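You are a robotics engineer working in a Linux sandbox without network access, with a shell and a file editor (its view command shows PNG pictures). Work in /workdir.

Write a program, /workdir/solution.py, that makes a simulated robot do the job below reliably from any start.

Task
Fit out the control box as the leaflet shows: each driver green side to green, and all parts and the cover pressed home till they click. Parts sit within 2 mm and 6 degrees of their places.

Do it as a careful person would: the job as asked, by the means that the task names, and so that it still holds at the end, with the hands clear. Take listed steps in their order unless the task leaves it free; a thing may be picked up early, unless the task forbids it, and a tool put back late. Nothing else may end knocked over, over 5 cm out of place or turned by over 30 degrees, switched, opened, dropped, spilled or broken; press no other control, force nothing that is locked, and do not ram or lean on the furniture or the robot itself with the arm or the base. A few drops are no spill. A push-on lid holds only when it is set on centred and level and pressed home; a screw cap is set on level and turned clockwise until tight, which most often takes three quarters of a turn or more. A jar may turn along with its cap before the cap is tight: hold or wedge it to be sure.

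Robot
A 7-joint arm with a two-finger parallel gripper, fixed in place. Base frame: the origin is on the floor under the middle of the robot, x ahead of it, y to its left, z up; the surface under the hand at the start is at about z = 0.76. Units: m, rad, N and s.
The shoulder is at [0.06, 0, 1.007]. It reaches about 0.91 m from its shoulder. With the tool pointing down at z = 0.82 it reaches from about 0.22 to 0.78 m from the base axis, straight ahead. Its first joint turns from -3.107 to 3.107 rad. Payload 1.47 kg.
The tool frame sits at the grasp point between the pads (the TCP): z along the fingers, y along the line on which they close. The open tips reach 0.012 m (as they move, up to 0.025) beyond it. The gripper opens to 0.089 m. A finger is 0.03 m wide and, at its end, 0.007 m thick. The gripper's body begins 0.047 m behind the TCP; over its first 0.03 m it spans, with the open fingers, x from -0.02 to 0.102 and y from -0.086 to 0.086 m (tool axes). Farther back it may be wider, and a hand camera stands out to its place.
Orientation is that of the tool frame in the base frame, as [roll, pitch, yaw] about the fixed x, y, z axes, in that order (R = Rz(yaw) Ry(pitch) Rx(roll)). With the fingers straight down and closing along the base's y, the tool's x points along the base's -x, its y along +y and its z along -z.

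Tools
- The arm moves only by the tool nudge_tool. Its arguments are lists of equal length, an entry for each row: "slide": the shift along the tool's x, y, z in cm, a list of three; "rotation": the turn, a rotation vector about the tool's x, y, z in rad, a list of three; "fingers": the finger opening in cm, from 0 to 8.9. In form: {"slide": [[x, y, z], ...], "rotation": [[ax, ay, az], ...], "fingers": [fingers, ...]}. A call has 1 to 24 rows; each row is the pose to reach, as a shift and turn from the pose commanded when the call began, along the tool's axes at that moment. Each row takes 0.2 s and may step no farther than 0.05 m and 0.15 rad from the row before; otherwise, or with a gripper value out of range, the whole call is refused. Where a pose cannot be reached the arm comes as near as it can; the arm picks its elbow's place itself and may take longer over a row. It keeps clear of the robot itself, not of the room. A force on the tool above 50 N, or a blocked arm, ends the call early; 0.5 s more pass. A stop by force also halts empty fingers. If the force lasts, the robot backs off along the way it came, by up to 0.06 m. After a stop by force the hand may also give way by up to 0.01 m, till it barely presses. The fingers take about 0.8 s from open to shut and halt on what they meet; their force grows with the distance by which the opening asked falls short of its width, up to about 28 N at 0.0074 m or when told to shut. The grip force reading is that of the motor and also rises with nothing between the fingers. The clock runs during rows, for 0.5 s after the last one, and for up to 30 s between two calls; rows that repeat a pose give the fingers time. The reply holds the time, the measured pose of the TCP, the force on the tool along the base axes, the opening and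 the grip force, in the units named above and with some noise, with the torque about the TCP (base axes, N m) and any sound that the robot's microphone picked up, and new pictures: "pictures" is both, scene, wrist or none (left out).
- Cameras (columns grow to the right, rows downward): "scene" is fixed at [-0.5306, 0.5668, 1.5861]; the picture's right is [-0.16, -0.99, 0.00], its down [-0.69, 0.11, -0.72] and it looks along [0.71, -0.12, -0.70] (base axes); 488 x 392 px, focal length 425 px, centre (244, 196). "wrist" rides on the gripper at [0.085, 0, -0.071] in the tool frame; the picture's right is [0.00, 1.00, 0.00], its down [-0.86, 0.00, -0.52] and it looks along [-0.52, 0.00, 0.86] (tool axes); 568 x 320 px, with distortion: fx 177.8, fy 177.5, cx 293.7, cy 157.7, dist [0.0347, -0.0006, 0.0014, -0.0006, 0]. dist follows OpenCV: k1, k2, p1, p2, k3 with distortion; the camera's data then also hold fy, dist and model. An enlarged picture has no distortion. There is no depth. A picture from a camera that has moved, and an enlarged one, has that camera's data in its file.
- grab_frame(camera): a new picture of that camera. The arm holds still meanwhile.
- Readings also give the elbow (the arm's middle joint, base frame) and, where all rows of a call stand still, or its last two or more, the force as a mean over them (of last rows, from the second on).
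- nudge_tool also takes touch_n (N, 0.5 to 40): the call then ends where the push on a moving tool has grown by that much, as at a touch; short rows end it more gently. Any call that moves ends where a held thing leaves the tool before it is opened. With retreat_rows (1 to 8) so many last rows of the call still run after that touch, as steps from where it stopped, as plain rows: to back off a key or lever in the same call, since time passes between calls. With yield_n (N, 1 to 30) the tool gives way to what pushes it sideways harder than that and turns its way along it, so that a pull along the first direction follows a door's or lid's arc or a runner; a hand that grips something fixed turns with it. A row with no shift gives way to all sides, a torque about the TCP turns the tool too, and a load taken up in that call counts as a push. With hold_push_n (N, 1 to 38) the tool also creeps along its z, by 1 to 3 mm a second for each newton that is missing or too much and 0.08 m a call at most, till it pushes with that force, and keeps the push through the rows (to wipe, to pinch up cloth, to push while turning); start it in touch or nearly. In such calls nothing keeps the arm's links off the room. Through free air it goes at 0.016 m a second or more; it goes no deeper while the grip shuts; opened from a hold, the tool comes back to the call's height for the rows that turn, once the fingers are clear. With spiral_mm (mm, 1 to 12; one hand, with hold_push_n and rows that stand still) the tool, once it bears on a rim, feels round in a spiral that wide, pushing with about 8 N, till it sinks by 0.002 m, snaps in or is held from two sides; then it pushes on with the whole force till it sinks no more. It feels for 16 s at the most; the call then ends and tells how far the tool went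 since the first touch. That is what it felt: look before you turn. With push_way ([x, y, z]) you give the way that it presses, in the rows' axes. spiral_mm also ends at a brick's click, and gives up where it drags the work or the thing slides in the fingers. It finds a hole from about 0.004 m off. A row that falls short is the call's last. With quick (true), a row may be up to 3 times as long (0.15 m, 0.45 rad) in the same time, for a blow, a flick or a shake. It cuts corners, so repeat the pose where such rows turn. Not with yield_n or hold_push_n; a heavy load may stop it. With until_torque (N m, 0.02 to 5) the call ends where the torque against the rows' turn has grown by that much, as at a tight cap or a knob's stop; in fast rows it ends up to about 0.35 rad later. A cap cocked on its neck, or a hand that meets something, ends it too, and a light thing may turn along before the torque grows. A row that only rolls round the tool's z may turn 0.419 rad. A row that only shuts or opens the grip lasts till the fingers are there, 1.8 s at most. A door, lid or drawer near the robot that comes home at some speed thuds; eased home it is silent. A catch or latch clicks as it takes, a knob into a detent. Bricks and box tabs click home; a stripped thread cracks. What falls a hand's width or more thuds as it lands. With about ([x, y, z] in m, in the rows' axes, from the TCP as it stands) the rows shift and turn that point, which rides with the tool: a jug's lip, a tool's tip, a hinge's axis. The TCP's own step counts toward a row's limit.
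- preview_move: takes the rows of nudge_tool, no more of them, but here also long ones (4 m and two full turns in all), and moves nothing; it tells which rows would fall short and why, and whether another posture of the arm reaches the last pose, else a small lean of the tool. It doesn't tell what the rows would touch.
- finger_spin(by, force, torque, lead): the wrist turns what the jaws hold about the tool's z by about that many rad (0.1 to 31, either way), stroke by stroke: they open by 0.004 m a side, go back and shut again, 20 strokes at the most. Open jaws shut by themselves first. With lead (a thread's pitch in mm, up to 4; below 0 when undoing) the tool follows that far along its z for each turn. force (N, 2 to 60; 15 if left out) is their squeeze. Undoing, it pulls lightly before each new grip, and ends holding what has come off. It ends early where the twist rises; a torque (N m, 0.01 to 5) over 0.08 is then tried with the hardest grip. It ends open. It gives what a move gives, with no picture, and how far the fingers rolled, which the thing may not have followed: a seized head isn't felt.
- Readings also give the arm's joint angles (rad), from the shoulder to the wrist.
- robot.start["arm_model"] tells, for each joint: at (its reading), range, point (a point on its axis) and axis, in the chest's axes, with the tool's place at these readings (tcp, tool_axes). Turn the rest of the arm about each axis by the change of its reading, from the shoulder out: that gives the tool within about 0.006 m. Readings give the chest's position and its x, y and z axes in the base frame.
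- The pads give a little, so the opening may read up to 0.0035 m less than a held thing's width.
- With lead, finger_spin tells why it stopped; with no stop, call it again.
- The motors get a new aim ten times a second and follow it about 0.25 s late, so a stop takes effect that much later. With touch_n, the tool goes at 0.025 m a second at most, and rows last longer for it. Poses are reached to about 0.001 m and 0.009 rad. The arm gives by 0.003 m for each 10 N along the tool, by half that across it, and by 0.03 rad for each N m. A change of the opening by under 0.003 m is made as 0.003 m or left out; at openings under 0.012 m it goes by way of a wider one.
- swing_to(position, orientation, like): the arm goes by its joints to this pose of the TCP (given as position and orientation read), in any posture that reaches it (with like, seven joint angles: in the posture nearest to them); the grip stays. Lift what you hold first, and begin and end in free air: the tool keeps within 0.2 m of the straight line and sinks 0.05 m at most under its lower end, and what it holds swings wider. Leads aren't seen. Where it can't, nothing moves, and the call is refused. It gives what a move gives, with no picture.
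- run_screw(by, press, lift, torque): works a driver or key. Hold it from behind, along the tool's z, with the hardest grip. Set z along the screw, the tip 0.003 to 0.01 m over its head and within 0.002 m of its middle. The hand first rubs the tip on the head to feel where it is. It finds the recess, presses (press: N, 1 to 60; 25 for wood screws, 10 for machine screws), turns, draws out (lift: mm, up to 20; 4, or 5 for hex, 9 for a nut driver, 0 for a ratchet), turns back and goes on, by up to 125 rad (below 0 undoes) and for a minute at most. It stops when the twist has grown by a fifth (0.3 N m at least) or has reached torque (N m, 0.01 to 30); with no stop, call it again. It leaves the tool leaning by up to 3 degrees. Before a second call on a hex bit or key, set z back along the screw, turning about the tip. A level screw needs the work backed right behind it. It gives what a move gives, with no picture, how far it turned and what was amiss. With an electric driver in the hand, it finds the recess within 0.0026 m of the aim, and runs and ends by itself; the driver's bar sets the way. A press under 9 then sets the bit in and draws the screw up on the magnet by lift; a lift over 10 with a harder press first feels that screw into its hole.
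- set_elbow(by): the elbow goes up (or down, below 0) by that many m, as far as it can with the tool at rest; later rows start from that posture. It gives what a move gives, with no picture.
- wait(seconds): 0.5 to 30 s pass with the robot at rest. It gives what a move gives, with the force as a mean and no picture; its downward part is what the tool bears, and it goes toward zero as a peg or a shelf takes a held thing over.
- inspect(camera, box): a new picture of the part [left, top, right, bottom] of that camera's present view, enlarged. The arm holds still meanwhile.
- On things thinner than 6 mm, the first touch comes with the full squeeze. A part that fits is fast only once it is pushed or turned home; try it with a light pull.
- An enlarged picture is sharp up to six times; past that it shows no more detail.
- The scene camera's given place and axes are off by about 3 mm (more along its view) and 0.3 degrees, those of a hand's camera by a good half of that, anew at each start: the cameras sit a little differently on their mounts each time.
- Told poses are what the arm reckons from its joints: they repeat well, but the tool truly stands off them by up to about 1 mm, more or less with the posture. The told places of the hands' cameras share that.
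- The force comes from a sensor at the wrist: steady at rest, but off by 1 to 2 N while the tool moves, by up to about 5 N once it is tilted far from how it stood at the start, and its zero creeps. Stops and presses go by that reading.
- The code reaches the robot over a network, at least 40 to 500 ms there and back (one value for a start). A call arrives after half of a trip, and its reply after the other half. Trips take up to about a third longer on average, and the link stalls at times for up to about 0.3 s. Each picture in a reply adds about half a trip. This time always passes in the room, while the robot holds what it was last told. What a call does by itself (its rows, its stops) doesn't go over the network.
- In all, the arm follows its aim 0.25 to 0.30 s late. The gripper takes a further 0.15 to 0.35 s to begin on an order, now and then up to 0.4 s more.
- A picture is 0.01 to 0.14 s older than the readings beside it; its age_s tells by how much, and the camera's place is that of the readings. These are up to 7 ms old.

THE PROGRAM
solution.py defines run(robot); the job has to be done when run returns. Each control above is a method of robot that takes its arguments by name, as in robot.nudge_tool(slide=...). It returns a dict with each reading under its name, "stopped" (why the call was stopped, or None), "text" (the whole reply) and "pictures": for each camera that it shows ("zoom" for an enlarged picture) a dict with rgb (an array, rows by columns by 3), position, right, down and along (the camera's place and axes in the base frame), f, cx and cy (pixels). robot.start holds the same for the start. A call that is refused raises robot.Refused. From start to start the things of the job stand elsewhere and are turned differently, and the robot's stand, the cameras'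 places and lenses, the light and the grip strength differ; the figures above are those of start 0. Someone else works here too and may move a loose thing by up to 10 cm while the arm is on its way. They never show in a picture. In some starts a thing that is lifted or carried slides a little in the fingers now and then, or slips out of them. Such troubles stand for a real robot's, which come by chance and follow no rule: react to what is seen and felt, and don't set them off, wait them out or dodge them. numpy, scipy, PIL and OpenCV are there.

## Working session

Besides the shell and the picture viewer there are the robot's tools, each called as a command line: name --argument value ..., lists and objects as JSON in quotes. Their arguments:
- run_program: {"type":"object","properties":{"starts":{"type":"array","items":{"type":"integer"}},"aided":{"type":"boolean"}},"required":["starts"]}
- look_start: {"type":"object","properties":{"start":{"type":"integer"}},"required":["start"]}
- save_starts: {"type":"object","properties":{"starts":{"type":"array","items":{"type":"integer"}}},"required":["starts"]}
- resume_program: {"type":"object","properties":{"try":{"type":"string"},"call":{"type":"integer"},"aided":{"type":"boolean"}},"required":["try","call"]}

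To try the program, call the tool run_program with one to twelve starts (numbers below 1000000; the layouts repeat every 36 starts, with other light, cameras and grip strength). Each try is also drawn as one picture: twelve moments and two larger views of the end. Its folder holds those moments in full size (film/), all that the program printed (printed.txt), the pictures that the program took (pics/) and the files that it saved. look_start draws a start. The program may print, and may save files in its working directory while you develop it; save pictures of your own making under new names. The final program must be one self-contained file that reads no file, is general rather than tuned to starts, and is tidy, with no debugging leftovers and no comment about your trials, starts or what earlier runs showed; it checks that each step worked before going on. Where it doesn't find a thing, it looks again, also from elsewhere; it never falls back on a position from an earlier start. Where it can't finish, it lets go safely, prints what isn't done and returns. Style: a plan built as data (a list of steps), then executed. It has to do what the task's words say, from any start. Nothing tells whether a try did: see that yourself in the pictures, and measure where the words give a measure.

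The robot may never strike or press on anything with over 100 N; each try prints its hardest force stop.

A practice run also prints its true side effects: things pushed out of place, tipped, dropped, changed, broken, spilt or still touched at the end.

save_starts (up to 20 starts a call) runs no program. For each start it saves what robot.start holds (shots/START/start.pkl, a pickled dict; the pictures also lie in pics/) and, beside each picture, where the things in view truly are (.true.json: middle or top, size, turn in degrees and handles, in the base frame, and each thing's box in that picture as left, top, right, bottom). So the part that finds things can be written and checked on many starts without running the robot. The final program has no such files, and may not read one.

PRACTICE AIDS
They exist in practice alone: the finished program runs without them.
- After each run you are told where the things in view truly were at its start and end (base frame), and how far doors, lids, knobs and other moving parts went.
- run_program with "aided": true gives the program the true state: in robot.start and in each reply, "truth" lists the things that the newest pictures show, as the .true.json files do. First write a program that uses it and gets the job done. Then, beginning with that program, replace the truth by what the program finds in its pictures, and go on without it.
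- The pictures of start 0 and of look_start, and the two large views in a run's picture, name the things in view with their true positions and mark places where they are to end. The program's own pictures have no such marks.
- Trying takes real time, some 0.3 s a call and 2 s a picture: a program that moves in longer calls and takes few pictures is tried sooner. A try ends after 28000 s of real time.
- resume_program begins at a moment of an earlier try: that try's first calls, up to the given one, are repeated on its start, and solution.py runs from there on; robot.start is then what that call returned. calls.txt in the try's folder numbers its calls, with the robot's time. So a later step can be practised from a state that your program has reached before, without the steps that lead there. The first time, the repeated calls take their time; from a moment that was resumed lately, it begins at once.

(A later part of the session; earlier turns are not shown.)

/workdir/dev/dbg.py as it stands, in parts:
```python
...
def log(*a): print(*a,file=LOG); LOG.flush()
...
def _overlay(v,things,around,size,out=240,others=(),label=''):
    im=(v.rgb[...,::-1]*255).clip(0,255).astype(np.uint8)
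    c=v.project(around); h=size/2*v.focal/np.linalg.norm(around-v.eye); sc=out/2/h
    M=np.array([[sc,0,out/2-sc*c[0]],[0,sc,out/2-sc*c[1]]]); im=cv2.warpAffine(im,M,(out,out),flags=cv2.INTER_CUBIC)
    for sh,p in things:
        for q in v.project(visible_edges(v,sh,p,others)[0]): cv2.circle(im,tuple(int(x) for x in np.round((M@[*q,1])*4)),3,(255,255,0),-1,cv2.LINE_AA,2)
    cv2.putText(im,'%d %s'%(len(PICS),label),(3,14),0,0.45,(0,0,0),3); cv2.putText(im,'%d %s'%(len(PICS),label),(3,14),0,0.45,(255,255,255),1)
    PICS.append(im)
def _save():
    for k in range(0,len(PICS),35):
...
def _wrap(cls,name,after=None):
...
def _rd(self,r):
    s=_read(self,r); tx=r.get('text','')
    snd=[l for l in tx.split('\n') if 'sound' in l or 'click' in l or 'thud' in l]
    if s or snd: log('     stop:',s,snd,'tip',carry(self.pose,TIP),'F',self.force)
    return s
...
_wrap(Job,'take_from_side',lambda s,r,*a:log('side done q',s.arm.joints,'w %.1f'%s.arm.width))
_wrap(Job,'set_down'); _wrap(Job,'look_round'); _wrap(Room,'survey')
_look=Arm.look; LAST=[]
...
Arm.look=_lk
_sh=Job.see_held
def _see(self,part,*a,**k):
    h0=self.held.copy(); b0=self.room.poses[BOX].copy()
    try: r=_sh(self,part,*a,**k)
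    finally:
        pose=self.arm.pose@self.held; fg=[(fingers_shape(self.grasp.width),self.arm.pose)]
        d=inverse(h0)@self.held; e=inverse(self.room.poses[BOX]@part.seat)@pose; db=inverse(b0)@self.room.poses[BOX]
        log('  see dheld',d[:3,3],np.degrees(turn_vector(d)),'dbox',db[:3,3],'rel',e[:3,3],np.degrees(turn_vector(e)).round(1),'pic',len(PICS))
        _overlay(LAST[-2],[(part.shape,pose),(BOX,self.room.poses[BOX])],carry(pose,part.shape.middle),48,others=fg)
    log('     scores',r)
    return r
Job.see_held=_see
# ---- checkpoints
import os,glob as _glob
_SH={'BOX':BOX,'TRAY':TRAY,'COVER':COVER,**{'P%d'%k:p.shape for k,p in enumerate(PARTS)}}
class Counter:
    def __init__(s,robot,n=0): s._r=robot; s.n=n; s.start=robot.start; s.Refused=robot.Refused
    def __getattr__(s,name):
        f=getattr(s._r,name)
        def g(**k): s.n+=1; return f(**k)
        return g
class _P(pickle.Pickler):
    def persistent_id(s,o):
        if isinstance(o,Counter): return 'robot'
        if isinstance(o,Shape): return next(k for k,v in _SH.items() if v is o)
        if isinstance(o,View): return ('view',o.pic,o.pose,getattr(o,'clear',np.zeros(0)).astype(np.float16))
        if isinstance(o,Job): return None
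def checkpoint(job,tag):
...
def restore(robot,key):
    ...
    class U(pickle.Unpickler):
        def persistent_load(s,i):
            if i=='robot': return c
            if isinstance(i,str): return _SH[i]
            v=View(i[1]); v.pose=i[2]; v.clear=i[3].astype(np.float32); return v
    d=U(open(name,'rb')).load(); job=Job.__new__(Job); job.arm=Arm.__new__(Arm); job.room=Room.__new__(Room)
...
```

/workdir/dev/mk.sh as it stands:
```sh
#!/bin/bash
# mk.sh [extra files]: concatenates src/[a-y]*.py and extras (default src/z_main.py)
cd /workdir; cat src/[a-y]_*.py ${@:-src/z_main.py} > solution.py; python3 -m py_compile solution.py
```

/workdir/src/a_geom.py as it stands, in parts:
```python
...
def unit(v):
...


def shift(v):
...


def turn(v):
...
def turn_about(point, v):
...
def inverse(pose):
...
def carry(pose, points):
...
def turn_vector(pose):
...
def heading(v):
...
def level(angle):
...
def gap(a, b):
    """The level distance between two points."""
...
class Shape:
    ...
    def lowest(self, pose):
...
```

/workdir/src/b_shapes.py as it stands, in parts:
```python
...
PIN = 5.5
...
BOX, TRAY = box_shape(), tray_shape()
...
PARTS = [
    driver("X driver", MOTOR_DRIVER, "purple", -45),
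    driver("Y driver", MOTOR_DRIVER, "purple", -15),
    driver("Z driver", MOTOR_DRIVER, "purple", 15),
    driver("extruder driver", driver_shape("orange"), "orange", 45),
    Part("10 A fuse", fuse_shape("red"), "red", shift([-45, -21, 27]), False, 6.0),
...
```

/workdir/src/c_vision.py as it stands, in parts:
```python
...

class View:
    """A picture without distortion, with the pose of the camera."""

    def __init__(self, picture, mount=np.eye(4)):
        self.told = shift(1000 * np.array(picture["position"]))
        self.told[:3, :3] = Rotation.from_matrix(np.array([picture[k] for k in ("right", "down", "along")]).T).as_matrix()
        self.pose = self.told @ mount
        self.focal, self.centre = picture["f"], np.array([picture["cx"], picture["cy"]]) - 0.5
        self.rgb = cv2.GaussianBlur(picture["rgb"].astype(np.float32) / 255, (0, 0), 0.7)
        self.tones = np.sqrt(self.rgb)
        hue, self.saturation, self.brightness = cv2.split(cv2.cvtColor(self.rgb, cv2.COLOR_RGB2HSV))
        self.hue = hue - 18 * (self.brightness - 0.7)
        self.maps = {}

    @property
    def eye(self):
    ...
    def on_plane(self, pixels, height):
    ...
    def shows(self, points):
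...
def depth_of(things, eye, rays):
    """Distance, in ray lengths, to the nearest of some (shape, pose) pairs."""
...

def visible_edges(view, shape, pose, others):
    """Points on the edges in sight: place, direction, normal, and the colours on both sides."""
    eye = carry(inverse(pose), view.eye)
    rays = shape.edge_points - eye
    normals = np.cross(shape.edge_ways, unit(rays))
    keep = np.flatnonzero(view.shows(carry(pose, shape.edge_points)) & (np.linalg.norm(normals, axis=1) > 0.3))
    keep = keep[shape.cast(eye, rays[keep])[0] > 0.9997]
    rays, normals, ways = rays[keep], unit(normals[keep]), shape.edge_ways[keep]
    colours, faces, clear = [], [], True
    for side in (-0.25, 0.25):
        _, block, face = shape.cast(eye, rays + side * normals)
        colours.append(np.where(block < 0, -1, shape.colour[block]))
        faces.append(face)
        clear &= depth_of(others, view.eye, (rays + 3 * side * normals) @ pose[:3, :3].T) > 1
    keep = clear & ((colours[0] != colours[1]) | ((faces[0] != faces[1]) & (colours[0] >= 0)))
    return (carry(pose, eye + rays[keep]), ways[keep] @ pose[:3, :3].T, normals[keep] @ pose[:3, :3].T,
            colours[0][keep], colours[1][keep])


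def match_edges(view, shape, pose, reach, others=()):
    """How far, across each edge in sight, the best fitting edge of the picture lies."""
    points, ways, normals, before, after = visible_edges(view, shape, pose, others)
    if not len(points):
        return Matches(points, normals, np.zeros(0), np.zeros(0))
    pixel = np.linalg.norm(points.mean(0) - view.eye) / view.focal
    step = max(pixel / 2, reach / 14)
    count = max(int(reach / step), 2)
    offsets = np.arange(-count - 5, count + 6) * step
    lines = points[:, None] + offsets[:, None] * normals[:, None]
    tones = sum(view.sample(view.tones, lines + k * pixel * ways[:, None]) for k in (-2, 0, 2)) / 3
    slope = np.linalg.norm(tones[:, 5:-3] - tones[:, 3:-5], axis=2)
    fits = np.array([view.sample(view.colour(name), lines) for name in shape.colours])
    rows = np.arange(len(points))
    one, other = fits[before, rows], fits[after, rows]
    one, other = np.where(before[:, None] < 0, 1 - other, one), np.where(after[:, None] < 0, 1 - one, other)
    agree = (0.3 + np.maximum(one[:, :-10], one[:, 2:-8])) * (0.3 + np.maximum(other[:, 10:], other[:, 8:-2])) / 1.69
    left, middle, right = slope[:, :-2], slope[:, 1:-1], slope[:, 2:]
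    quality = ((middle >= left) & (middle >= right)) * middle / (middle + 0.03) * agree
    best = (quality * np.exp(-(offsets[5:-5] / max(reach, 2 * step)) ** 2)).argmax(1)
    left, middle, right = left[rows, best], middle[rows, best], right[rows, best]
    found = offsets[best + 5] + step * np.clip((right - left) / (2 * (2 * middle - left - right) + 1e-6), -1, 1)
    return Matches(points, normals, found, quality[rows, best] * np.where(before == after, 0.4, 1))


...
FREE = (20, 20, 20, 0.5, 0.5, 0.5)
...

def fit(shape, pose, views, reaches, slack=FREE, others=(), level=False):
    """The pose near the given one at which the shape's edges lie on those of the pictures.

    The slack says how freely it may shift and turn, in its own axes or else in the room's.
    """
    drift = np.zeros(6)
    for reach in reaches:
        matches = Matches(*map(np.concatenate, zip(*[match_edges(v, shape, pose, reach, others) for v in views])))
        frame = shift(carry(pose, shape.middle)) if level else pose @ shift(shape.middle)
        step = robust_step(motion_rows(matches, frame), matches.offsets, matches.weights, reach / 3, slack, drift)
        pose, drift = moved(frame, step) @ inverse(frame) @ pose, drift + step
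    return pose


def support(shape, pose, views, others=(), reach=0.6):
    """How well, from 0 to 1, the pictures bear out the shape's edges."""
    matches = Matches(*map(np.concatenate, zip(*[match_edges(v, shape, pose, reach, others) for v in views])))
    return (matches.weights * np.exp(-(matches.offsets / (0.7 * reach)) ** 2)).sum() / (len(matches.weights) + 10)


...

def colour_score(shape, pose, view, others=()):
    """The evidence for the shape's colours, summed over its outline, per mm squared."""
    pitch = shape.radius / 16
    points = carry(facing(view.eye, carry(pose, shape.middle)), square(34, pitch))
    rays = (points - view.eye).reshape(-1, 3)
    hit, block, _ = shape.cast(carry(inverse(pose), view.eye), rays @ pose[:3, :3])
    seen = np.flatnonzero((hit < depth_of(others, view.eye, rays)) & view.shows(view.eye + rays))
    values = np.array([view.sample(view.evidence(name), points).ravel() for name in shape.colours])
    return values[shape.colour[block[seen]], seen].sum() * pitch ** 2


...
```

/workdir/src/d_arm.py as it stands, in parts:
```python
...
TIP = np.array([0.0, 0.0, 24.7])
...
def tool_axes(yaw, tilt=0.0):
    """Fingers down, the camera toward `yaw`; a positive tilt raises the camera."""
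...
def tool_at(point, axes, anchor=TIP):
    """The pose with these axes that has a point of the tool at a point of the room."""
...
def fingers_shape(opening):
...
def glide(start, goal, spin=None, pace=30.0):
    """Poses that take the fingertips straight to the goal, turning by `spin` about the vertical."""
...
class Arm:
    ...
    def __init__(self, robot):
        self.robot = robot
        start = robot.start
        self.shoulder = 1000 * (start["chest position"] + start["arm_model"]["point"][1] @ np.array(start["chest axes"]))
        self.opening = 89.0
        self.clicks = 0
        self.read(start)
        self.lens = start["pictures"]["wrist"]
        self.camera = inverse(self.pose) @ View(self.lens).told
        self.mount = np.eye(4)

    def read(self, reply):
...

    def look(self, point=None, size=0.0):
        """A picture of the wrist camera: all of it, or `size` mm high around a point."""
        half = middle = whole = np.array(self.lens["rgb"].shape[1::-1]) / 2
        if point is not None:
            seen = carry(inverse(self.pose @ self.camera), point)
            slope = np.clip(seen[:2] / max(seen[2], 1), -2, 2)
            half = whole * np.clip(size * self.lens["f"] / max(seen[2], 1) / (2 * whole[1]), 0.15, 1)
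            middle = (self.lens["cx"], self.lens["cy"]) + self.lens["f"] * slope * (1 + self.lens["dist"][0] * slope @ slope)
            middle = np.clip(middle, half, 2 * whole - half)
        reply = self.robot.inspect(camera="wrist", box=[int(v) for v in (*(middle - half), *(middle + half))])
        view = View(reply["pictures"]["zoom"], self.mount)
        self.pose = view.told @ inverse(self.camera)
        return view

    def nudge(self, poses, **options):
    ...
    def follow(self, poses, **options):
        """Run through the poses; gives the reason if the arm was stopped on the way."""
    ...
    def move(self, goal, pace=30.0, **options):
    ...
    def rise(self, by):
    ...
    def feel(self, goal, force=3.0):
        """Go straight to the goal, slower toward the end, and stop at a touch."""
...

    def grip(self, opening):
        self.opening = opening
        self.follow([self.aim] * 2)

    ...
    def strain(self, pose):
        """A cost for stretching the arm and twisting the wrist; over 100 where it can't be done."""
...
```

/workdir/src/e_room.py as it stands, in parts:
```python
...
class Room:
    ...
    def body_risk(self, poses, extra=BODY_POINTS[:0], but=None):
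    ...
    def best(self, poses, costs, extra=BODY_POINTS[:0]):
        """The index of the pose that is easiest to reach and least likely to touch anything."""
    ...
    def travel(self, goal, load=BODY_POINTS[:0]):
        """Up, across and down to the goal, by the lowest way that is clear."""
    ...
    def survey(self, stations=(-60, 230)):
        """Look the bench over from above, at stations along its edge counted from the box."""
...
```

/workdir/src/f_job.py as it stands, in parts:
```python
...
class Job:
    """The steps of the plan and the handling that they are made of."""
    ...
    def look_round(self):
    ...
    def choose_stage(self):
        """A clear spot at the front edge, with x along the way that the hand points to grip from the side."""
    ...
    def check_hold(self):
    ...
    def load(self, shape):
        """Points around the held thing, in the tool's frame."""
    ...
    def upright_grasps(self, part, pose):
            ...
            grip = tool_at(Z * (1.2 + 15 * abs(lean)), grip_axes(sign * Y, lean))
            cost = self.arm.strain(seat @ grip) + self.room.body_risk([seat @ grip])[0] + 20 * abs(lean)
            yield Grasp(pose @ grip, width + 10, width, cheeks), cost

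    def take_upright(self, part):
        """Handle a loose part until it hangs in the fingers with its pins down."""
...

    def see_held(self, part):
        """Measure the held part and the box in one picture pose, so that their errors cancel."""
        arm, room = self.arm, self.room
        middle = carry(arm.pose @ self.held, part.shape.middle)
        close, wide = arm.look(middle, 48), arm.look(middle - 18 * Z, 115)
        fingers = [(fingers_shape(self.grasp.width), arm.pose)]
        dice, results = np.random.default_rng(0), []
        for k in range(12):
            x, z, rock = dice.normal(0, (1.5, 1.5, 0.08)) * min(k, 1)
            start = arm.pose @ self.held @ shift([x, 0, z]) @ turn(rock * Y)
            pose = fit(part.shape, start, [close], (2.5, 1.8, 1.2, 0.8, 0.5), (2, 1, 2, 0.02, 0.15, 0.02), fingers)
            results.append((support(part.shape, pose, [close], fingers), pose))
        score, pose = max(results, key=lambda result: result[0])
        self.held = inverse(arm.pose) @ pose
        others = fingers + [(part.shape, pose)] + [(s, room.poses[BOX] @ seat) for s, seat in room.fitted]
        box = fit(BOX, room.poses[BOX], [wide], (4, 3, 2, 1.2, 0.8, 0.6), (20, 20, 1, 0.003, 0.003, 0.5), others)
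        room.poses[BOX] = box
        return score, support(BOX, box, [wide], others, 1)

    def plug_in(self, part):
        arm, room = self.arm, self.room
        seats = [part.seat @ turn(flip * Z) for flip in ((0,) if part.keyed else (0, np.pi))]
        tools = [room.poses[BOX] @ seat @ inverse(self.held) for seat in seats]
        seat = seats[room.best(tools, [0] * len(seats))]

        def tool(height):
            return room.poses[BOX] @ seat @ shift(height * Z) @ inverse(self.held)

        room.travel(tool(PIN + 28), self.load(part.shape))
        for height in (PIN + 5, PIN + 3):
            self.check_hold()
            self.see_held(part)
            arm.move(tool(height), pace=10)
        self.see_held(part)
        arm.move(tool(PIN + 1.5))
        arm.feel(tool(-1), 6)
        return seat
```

View /tmp/a.png

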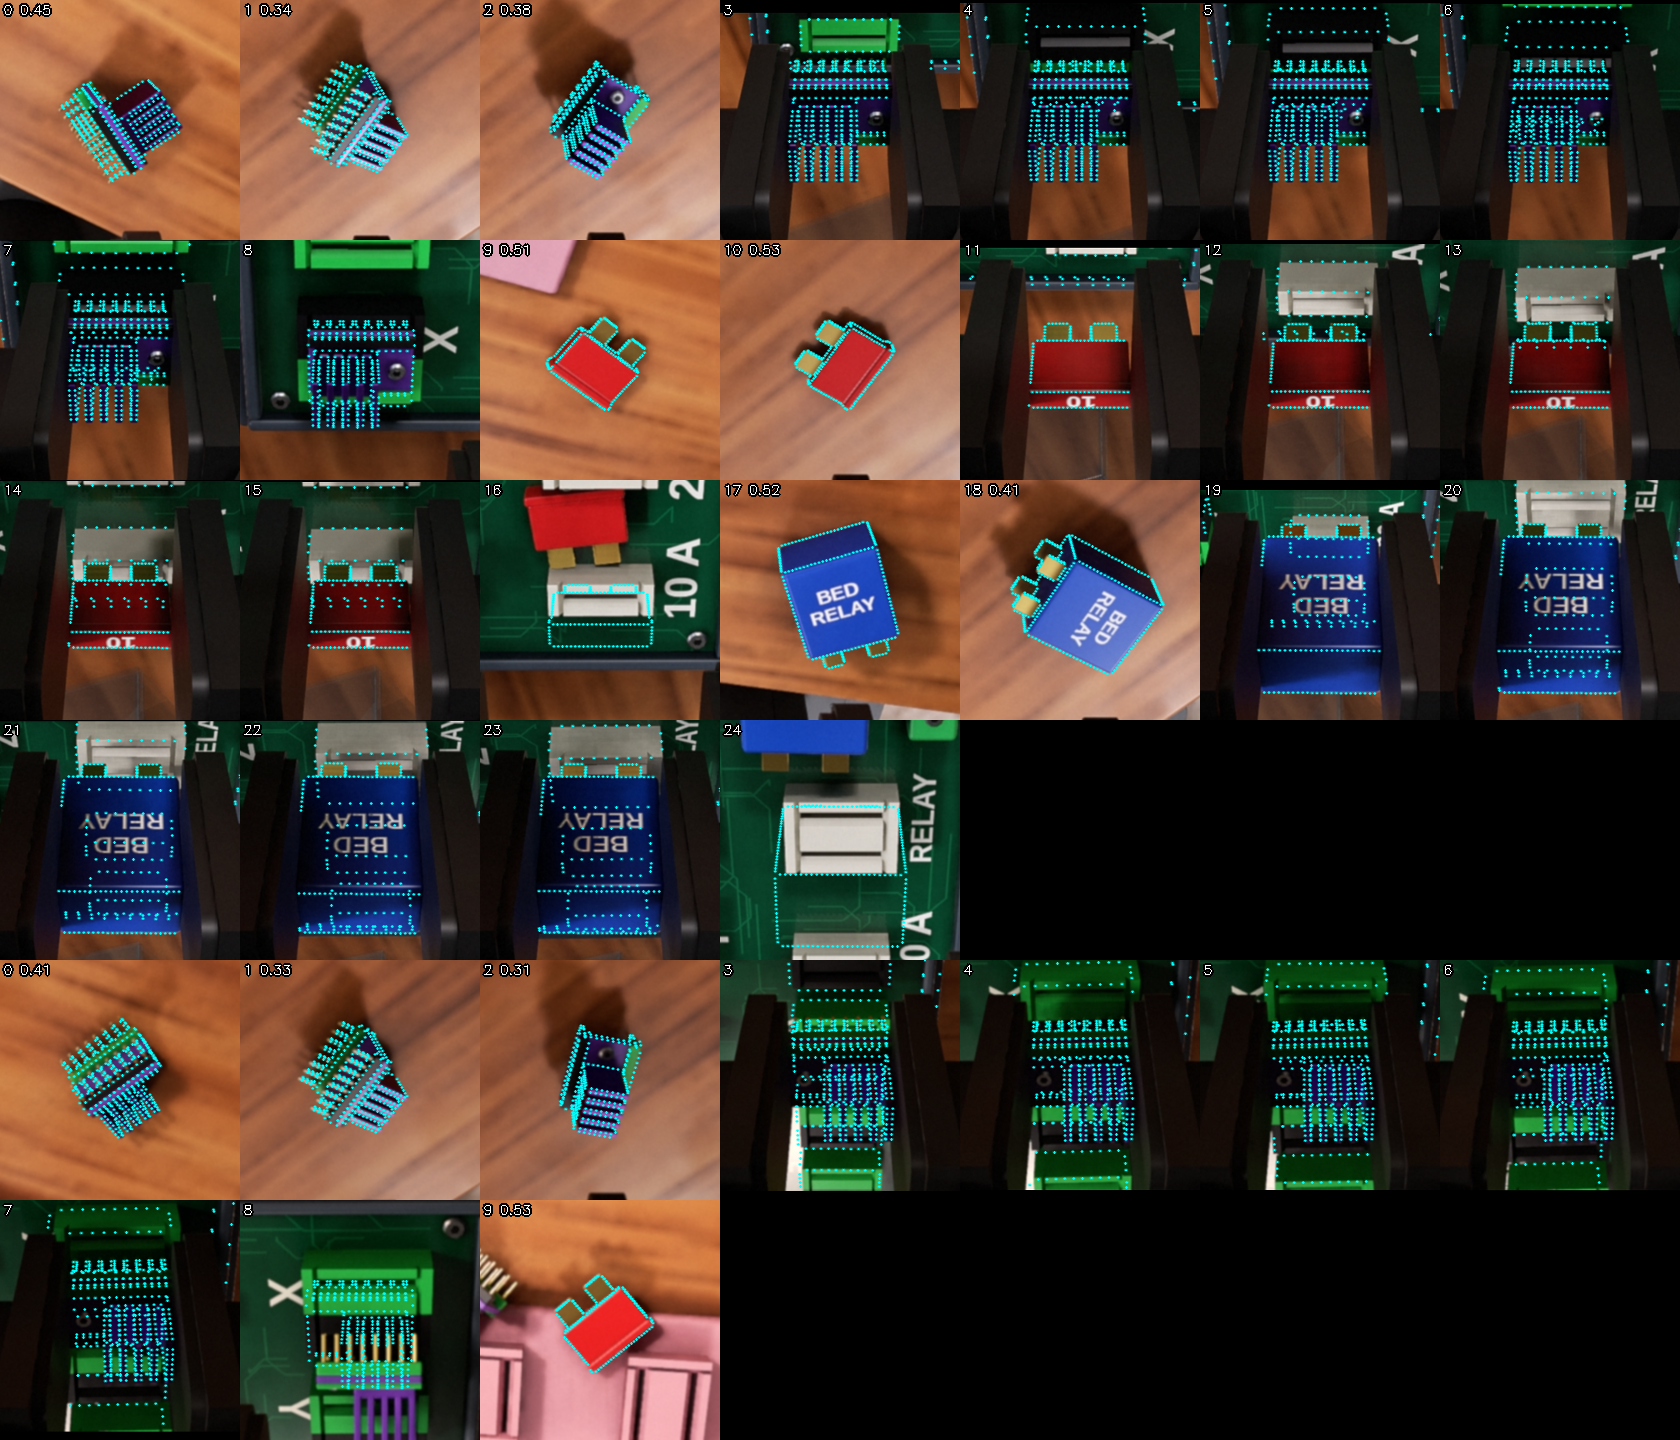

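```bash
cd /workdir; cat > dev/e8.py <<'EOF'
def run(robot):
    job=restore(robot,'08207_73'); arm=job.arm
    print('cam0',arm.camera[:3,3],turn_vector(arm.camera)*1000,'mount',arm.mount[:3,3],turn_vector(arm.mount)*1000)
    def show(tag,pic): c=inverse(arm.pose)@View(pic).told; print(tag,c[:3,3],turn_vector(c)*1000,pic['f'],pic['cx'],pic['cy'])
    for k in range(2):
        arm.move(shift([0,0,40])@arm.aim@turn([0,0,0.8]))
        r=robot.grab_frame(camera='wrist'); show('grab',r['pictures']['wrist']); print([k for k in r])
        for box in ([0,0,568,320],[240,150,347,240],[40,20,147,100]):
            show('zoom',robot.inspect(camera='wrist',box=box)['pictures']['zoom'])
EOF
bash dev/mk.sh dev/dbg.py dev/e8.py
```

```text
(no output)
```

resume_program --try "017_start2" --call 73

```text
start 2: the program ran to its end; ended at 134 s after 10 calls; force stops 0; side effects: cb x is still touched; picture: runs/018_start2/film.png
truly, at the start (base frame, m): control box middle [0.611, 0.025, 0.774], turned 75.0 degrees; motor driver middle [0.477, 0.246, 0.767], turned -27.0 degrees; motor driver middle [0.659, 0.267, 0.767], turned -96.0 degrees; motor driver middle [0.69, 0.193, 0.767], turned -14.0 degrees; extruder driver middle [0.509, 0.32, 0.767], turned 17.0 degrees; ten-amp fuse middle [0.529, 0.136, 0.762], turned -22.0 degrees; twenty-amp fuse middle [0.592, 0.213, 0.767], turned 71.0 degrees; bed relay middle [0.477, 0.068, 0.768], turned -152.0 degrees; fan cover middle [0.567, -0.178, 0.789], turned 102.0 degrees
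truly, at the end (base frame, m): control box middle [0.611, 0.025, 0.774], turned 75.0 degrees; motor driver middle [0.513, -0.4, 0.863], turned -75.0 degrees; motor driver middle [0.659, 0.267, 0.767], turned -96.0 degrees; motor driver middle [0.69, 0.193, 0.767], turned -14.0 degrees; extruder driver middle [0.509, 0.32, 0.767], turned 17.0 degrees; ten-amp fuse middle [0.529, 0.136, 0.762], turned -22.0 degrees; twenty-amp fuse middle [0.592, 0.213, 0.767], turned 71.0 degrees; bed relay middle [0.477, 0.068, 0.768], turned -152.0 degrees; fan cover middle [0.567, -0.178, 0.789], turned 102.0 degrees; tweezers middle [0.72, -0.335, 0.763], turned -2.0 degrees; spliced lead middle [0.76, -0.4, 0.764], turned -80.0 degrees; sensor board middle [0.735, -0.21, 0.764], turned -85.0 degrees; blinker board middle [0.8, -0.23, 0.764], turned -102.0 degrees; heat gun middle [0.825, -0.535, 0.857], turned -90.0 degrees; wire reel middle [0.865, -0.4, 0.774], turned -50.0 degrees; wire reel middle [0.87, -0.33, 0.774], turned -90.0 degrees
truly, parts that move: test cradle clamp turns from 0 (shut) to 105 (open) degrees: 105 at the start, 105 to 105 on the way, 105 at the end; soldering station power switch turns from -12 (shut) to 12 (open) degrees: -12 at the start, -12 to -12 on the way, -12 at the end
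cam0 [ 86.14   0.62 -69.73] [-425.85 -426.21 1528.77] mount [ 1.09  1.13 -1.46] [-0.07  0.13 -0.12]
grab [ 83.86  -0.38 -69.71] [-427.68 -424.87 1528.23] 177.8 293.7 157.7
['stopped', 'text', 'taken', 'pictures']
zoom [ 83.86  -0.38 -69.71] [-427.76 -424.9  1528.1 ] 181.6 287.6 157.9
zoom [ 83.86  -0.38 -69.71] [-427.73 -424.95 1528.06] 634.1 284.5 27.6
zoom [ 83.86  -0.38 -69.71] [-427.73 -424.96 1527.98] 724.4 1056.7 542.1
grab [ 84.07   0.7  -69.74] [-425.94 -424.88 1528.03] 177.8 293.7 157.7
['stopped', 'text', 'taken', 'pictures']
zoom [ 83.98   0.68 -69.74] [-426.3  -424.87 1527.91] 181.6 287.6 157.9
zoom [ 84.07   0.7  -69.74] [-426.39 -424.79 1527.87] 634.1 284.5 27.6
zoom [ 84.07   0.7  -69.84] [-426.29 -424.86 1527.82] 724.4 1056.7 542.1
```

```bash
cd /workdir
python3 - <<'EOF'
p='src/c_vision.py'; s=open(p).read()
s=s.replace('''class View:
    """A picture without distortion, with the pose of the camera."""

    def __init__(self, picture, mount=np.eye(4)):
        self.told = shift(1000 * np.array(picture["position"]))
        self.told[:3, :3] = Rotation.from_matrix(np.array([picture[k] for k in ("right", "down", "along")]).T).as_matrix()
        self.pose = self.told @ mount
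''','''def camera_pose(picture):
    pose = shift(1000 * np.array(picture["position"]))
    pose[:3, :3] = Rotation.from_matrix(np.array([picture[k] for k in ("right", "down", "along")]).T).as_matrix()
    return pose


class View:
    """A picture without distortion, with the camera's pose and the things known to be in its way."""

    def __init__(self, picture, told, mount, others=()):
        self.told, self.pose, self.others = told, told @ mount, others
''')
s=s.replace('def visible_edges(view, shape, pose, others):','def visible_edges(view, shape, pose):')
s=s.replace('clear &= depth_of(others, view.eye,','clear &= depth_of(view.others, view.eye,')
s=s.replace('def match_edges(view, shape, pose, reach, others=()):','def match_edges(view, shape, pose, reach):')
s=s.replace('visible_edges(view, shape, pose, others)','visible_edges(view, shape, pose)')
s=s.replace('slack=FREE, others=(), level=False','slack=FREE, level=False')
s=s.replace('match_edges(v, shape, pose, reach, others)','match_edges(v, shape, pose, reach)')
s=s.replace('def support(shape, pose, views, others=(), reach=0.6):','def support(shape, pose, views, reach=0.6):')
s=s.replace('def colour_score(shape, pose, view, others=()):','def colour_score(shape, pose, view):')
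s=s.replace('np.flatnonzero((hit < depth_of(others, view.eye, rays)) & view.shows(view.eye + rays))','np.flatnonzero(np.isfinite(hit) & view.shows(view.eye + rays))')
open(p,'w').write(s)
p='src/d_arm.py'; s=open(p).read()
s=s.replace('inverse(self.pose) @ View(self.lens).told','inverse(self.pose) @ camera_pose(self.lens)')
s=s.replace('def look(self, point=None, size=0.0):','def look(self, point=None, size=0.0, others=()):')
s=s.replace('''        view = View(reply["pictures"]["zoom"], self.mount)
        self.pose = view.told @ inverse(self.camera)
        return view
''','''        return View(reply["pictures"]["zoom"], self.pose @ self.camera, self.mount, others)
''')
s=s.replace('''    def grip(self, opening):
        self.opening = opening
''','''    def push(self, upright, by):
        """Bear down harder, keeping the tool as it stood and side forces off the work."""
        tip = carry(self.pose, TIP)
        arm = tip - self.shoulder
        inward = unit(arm * [1, 1, 0]) * arm[2] / gap(tip, self.shoulder) * (self.force[2] > 2)
        step = by * (inward - Z) + 0.15 * self.force * [1, 1, 0]
        righting = turn_about(carry(self.aim, TIP), 0.5 * turn_vector(upright @ inverse(self.pose)))
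        return self.follow([shift(step) @ righting @ self.aim])

    def grip(self, opening):
        self.opening = opening
''')
open(p,'w').write(s)
p='src/f_job.py'; s=open(p).read()
a=s.index('    def see_held(self, part):')
s=s[:a]+'''    def see_held(self, part):
        """Measure where the part sits in the fingers."""
        arm = self.arm
        view = arm.look(carry(arm.pose @ self.held, part.shape.middle), 48, [(fingers_shape(self.grasp.width), arm.pose)])
        dice, results = np.random.default_rng(0), []
        for k in range(12):
            x, z, rock = dice.normal(0, (1.5, 1.5, 0.08)) * min(k, 1)
            start = arm.pose @ self.held @ shift([x, 0, z]) @ turn(rock * Y)
            pose = fit(part.shape, start, [view], (2.5, 1.8, 1.2, 0.8, 0.5), (2, 1, 2, 0.02, 0.15, 0.02))
            results.append((support(part.shape, pose, [view]), pose))
        score, pose = max(results, key=lambda result: result[0])
        self.held = inverse(arm.pose) @ pose
        return score, view

    def box_view(self, part):
        """A picture of the box around a part's socket, past the fingers and what they hold."""
        arm, box = self.arm, self.room.poses[BOX]
        others = [(fingers_shape(self.grasp.width), arm.pose), (part.shape, arm.pose @ self.held)]
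        others += [(shape, box @ seat) for shape, seat in self.room.fitted]
        return arm.look(carry(box, 0.7 * part.seat[:3, 3]), 115, others)

    def see_box(self, views):
        box = fit(BOX, self.room.poses[BOX], views, (4, 3, 2, 1.2, 0.8, 0.6), (20, 20, 1, 0.002, 0.002, 0.5))
        self.room.poses[BOX] = box
        return support(BOX, box, views, 1)

    def seat_cost(self, tool):
        """The camera should be on the side where it has the box in view."""
        return np.clip(carry(inverse(self.room.poses[BOX]), tool[:3, 3])[0] / 15, -3, 3) * (tool[:3, 0] @ self.room.poses[BOX][:3, 0])

    def plug_in(self, part):
        arm, room = self.arm, self.room
        seats = [part.seat @ turn(flip * Z) for flip in ((0,) if part.keyed else (0, np.pi))]
        tools = [room.poses[BOX] @ seat @ inverse(self.held) for seat in seats]
        seat = seats[room.best(tools, [self.seat_cost(tool) for tool in tools])]

        def tool(height, aside=0.0):
            return room.poses[BOX] @ seat @ shift([0, aside, PIN + height]) @ inverse(self.held)

        def height():
            return part.shape.lowest(inverse(room.poses[BOX] @ seat) @ arm.pose @ self.held)

        room.travel(shift(-30 * tool(0)[:3, 0]) @ tool(36), self.load(part.shape))
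        self.check_hold()
        self.see_held(part)
        views = [self.box_view(part)]
        self.see_box(views)
        arm.follow(glide(arm.aim, tool(30), pace=15) + glide(tool(30), tool(9, 2.7), pace=10))
        self.check_hold()
        self.see_held(part)
        self.see_box(views + [self.box_view(part)])
        arm.move(tool(4, 2.7))
        arm.feel(tool(-3, 2.7), 2.5)
        score, view = self.see_held(part)
        sight = unit(carry(arm.pose @ self.held, -PIN * Z) - view.eye)
        log('  rim', height())
        self.held = inverse(arm.pose) @ shift(-sight * height() / sight[2]) @ arm.pose @ self.held
        arm.rise(2)
        arm.move(tool(1.5))
        arm.feel(tool(-3), 4)
        return seat
'''
s=s.replace("cost = self.arm.strain(seat @ grip) + self.room.body_risk([seat @ grip])[0] + 20 * abs(lean)","cost = self.arm.strain(seat @ grip) + self.room.body_risk([seat @ grip])[0] + self.seat_cost(seat @ grip) + 20 * abs(lean)")
open(p,'w').write(s)
p='dev/dbg.py'; s=open(p).read()
s=s.replace("visible_edges(v,sh,p,others)","visible_edges(v,sh,p)")
s=s.replace("if 'sound' in l or 'click' in l or 'thud' in l]","if 'heard' in l or 'click' in l or 'sound' in l]")
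s=s.replace("    if s or snd: log('     stop:',s,snd,","    if (s and 'as much as was asked' not in s) or snd: log('     stop:',s and s[:70],snd,")
a=s.index('_sh=Job.see_held'); b=s.index('# ---- checkpoints')
s=s[:a]+'''_sh=Job.see_held
def _see(self,part,*a,**k):
    h0=self.held.copy(); r=None
    try: r=_sh(self,part,*a,**k)
    finally:
        pose=self.arm.pose@self.held; d=inverse(h0)@self.held; e=inverse(self.room.poses[BOX]@part.seat)@pose
        log('  held %.2f d'%(r[0] if r else -1),d[:3,3].round(1),np.degrees(turn_vector(d)).round(1),'rel',e[:3,3].round(1),np.degrees(turn_vector(e)).round(1),'pic',len(PICS))
        _overlay(LAST[-1],[(part.shape,pose)],carry(pose,part.shape.middle),48)
    return r
Job.see_held=_see
_sb=Job.see_box
def _seeb(self,views,*a,**k):
    b0=self.room.poses[BOX].copy(); r=None
    try: r=_sb(self,views,*a,**k)
    finally:
        d=inverse(b0)@self.room.poses[BOX]; log('  box',r and round(r,2),'d',d[:3,3].round(1),np.degrees(turn_vector(d)).round(1),'pic',len(PICS))
        v=views[-1]; _overlay(v,[(BOX,self.room.poses[BOX])],v.on_plane(np.array([284,160.]),785),125)
    return r
Job.see_box=_seeb
'''+s[b:]
s=s.replace("return ('view',o.pic,o.pose,getattr(o,'clear',np.zeros(0)).astype(np.float16))","return ('view',o.pic,(o.told,o.pose),getattr(o,'clear',np.zeros(0)).astype(np.float16))")
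s=s.replace("v=View(i[1]); v.pose=i[2];","v=View(i[1],i[2][0],np.eye(4)); v.pose=i[2][1];")
s=s.replace("_wrap(Job,'look_round');","_wrap(Job,'look_round',lambda s,r:log('mount',s.arm.mount[:3,3],'box',s.room.poses[BOX][:3,3],'t=%.0f'%s.arm.reply['clock']));")
open(p,'w').write(s)
EOF
cat > dev/e7.py <<'EOF'
def push(job,rel,limit,step=2.5):
    arm=job.arm; up=arm.pose; out=[]; z0=rel()[2]
    for k in range(20):
        s=arm.push(up,step); r=rel(); out.append('%.1f@%.0f(%.0f)'%(r[2],arm.force[2],np.hypot(*arm.force[:2])))
        if s or arm.force[2]>limit or r[2]<-8: break
    log('   push',' '.join(out),'xy',r[:2].round(1))
def insert(job,part):
    arm=job.arm; room=job.room
    seat=job.plug_in(part)
    rel=lambda: (inverse(room.poses[BOX]@seat)@arm.pose@job.held)[:3,3]
    log('touch',rel(),arm.force)
    push(job,rel,33)
    arm.move(arm.pose); job.see_held(part)
    arm.grip(job.grasp.width+8); arm.rise(25); arm.grip(0)
    top=part.shape.hi[:,2].max(); S=room.poses[BOX]@seat
    yaw=heading(S[:3,0]); yaw+=np.pi*(level(yaw)@arm.pose[:3,0]<0)
    goal=tool_at(carry(S,[0,3*part.keyed,top]),tool_axes(yaw))
    arm.move(shift(12*Z)@goal)
    rel=lambda: carry(inverse(S),carry(arm.pose,TIP))-top*Z
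    if arm.feel(shift(-4*Z)@goal):
        log('top touch',rel(),arm.force); push(job,rel,40); arm.move(arm.pose)
    arm.rise(30); arm.grip(32); room.fitted.append((part.shape,part.seat))
    _overlay(arm.look(S[:3,3],60),[(part.shape,S)],S[:3,3],48)
def run(robot):
    job=Job(Counter(robot)); arm=job.arm; room=job.room
    try:
        job.look_round(); job.choose_stage()
        for part in (PARTS[0],PARTS[4],PARTS[6]):
            for k in range(2):
                try: job.take_upright(part); checkpoint(job,part.name); insert(job,part); break
                except Trouble as e: arm.grip(32); arm.rise(50); room.survey()
        checkpoint(job,'end')
    except Trouble as e: print('trouble',e)
    finally: _save()
EOF
bash dev/mk.sh dev/dbg.py dev/e7.py
```

```text
(no output)
```

run_program --starts '[2,1,3]'

```text
start 2: the program ran to its end; ended at 726 s after 445 calls; force stops 0; side effects: none; picture: runs/019_start2/film.png
truly, at the start (base frame, m): control box middle [0.611, 0.025, 0.774], turned 75.0 degrees; motor driver middle [0.477, 0.246, 0.767], turned -27.0 degrees; motor driver middle [0.659, 0.267, 0.767], turned -96.0 degrees; motor driver middle [0.69, 0.193, 0.767], turned -14.0 degrees; extruder driver middle [0.509, 0.32, 0.767], turned 17.0 degrees; ten-amp fuse middle [0.529, 0.136, 0.762], turned -22.0 degrees; twenty-amp fuse middle [0.592, 0.213, 0.767], turned 71.0 degrees; bed relay middle [0.477, 0.068, 0.768], turned -152.0 degrees; fan cover middle [0.567, -0.178, 0.789], turned 102.0 degrees
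truly, at the end (base frame, m): control box middle [0.611, 0.025, 0.774], turned 75.0 degrees; motor driver middle [0.553, -0.391, 0.767], turned -162.0 degrees; motor driver middle [0.52, -0.393, 0.771], turned -101.0 degrees; motor driver middle [0.69, 0.193, 0.767], turned -14.0 degrees; extruder driver middle [0.509, 0.32, 0.767], turned 17.0 degrees; twenty-amp fuse middle [0.592, 0.213, 0.767], turned 71.0 degrees; bed relay middle [0.495, -0.4, 0.773], turned -47.0 degrees; fan cover middle [0.567, -0.178, 0.789], turned 102.0 degrees; antistatic holder middle [0.592, 0.24, 0.766], turned -90.0 degrees; solder reel middle [0.762, 0.34, 0.796], turned -90.0 degrees; driver board middle [0.755, 0.24, 0.764], turned -82.0 degrees; lithium cell middle [0.748, 0.119, 0.769], turned -85.0 degrees; flux brush middle [0.715, 0.04, 0.769], turned -90.0 degrees; test cradle clamp middle [0.8, 0.007, 0.847], turned to 105.0 degrees (shut 0.0, open 105.0); lithium cell middle [0.811, 0.109, 0.769], turned -85.0 degrees; plywood tag middle [0.845, 0.23, 0.762], turned -96.0 degrees
truly, parts that move: test cradle clamp turns from 0 (shut) to 105 (open) degrees: 105 at the start, 105 to 105 on the way, 105 at the end; soldering station power switch turns from -12 (shut) to 12 (open) degrees: -12 at the start, -12 to -12 on the way, -12 at the end; soldering station heat dial turns from 0 (shut) to 180 (open) degrees: 0 at the start, 0 to 0 on the way, 0 at the end

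start 1: the program ran to its end; ended at 562 s after 294 calls; force stops 0; side effects: none; picture: runs/019_start1/film.png
truly, at the start (base frame, m): control box middle [0.605, 0.101, 0.774], turned -93.0 degrees; motor driver middle [0.691, 0.312, 0.767], turned -78.0 degrees; motor driver middle [0.495, 0.101, 0.767], turned 134.0 degrees; motor driver middle [0.505, 0.243, 0.767], turned 16.0 degrees; extruder driver middle [0.719, 0.209, 0.767], turned -1.0 degrees; ten-amp fuse middle [0.474, 0.002, 0.762], turned 174.0 degrees; twenty-amp fuse middle [0.496, 0.046, 0.762], turned 161.0 degrees; bed relay middle [0.716, 0.266, 0.768], turned 14.0 degrees; fan cover middle [0.577, -0.121, 0.789], turned 59.0 degrees
truly, at the end (base frame, m): control box middle [0.606, 0.101, 0.774], turned -93.0 degrees; motor driver middle [0.691, 0.312, 0.767], turned -78.0 degrees; motor driver middle [0.495, 0.101, 0.767], turned 134.0 degrees; motor driver middle [0.633, 0.145, 0.792], turned -93.0 degrees; extruder driver middle [0.719, 0.209, 0.767], turned -1.0 degrees; ten-amp fuse middle [0.587, 0.147, 0.79], turned -93.0 degrees; twenty-amp fuse middle [0.496, 0.046, 0.762], turned 161.0 degrees; bed relay middle [0.584, 0.086, 0.797], turned 87.0 degrees; fan cover middle [0.577, -0.121, 0.789], turned 59.0 degrees; flux brush middle [0.715, 0.09, 0.769], turned -90.0 degrees; lithium cell middle [0.748, 0.169, 0.769], turned -85.0 degrees; test cradle clamp middle [0.8, 0.057, 0.847], turned to 105.0 degrees (shut 0.0, open 105.0); antistatic holder middle [0.592, 0.29, 0.766], turned -90.0 degrees; lithium cell middle [0.811, 0.159, 0.769], turned -85.0 degrees; test cradle middle [0.805, -0.01, 0.776], turned -90.0 degrees; black banana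 plug middle [0.843, 0.01, 0.793], turned -90.0 degrees
truly, parts that move: test cradle clamp turns from 0 (shut) to 105 (open) degrees: 105 at the start, 105 to 105 on the way, 105 at the end; soldering station power switch turns from -12 (shut) to 12 (open) degrees: -12 at the start, -12 to -12 on the way, -12 at the end; soldering station heat dial turns from 0 (shut) to 180 (open) degrees: 0 at the start, 0 to 0 on the way, 0 at the end; heat gun trigger slides from 0 (shut) to 8 (open) mm: -0 at the start, -0 to -0 on the way, -0 at the end

start 3: the program ran to its end; ended at 497 s after 299 calls; force stops 0; side effects: none; picture: runs/019_start3/film.png
truly, at the start (base frame, m): control box middle [0.672, 0.05, 0.774], turned 178.0 degrees; motor driver middle [0.557, 0.244, 0.767], turned -48.0 degrees; motor driver middle [0.691, 0.317, 0.771], turned 35.0 degrees; motor driver middle [0.736, 0.246, 0.767], turned -122.0 degrees; extruder driver middle [0.771, -0.071, 0.767], turned 107.0 degrees; ten-amp fuse middle [0.688, 0.28, 0.767], turned 48.0 degrees; twenty-amp fuse middle [0.52, -0.004, 0.762], turned 128.0 degrees; bed relay middle [0.558, 0.099, 0.768], turned -37.0 degrees; fan cover middle [0.613, -0.121, 0.789], turned -163.0 degrees; antistatic holder middle [0.643, 0.236, 0.766], turned -86.0 degrees; flux brush middle [0.765, 0.04, 0.769], turned -90.0 degrees; lithium cell middle [0.798, 0.119, 0.769], turned -85.0 degrees; test cradle clamp middle [0.85, 0.007, 0.847], turned to 105.0 degrees (shut 0.0, open 105.0); driver board middle [0.805, 0.24, 0.764], turned -82.0 degrees
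truly, at the end (base frame, m): control box middle [0.672, 0.05, 0.774], turned 178.0 degrees; motor driver middle [0.557, 0.244, 0.767], turned -48.0 degrees; motor driver middle [0.691, 0.317, 0.771], turned 35.0 degrees; motor driver middle [0.716, 0.024, 0.792], turned 178.0 degrees; extruder driver middle [0.771, -0.071, 0.767], turned 107.0 degrees; ten-amp fuse middle [0.717, 0.07, 0.79], turned 178.0 degrees; twenty-amp fuse middle [0.52, -0.004, 0.762], turned 128.0 degrees; bed relay middle [0.656, 0.072, 0.797], turned -2.0 degrees; fan cover middle [0.613, -0.121, 0.789], turned -163.0 degrees; flux brush middle [0.765, 0.04, 0.769], turned -90.0 degrees; lithium cell middle [0.798, 0.119, 0.769], turned -85.0 degrees; antistatic holder middle [0.643, 0.236, 0.766], turned -86.0 degrees; test cradle clamp middle [0.85, 0.007, 0.847], turned to 105.0 degrees (shut 0.0, open 105.0); lithium cell middle [0.861, 0.109, 0.769], turned -85.0 degrees; driver board middle [0.805, 0.24, 0.764], turned -82.0 degrees; test cradle middle [0.855, -0.06, 0.776], turned -90.0 degrees
truly, parts that move: test cradle clamp turns from 0 (shut) to 105 (open) degrees: 105 at the start, 105 to 105 on the way, 105 at the end; soldering station heat dial turns from 0 (shut) to 180 (open) degrees: 0 at the start, 0 to 0 on the way, 0 at the end; heat gun trigger slides from 0 (shut) to 8 (open) mm: -0 at the start, -0 to -0 on the way, -0 at the end
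```

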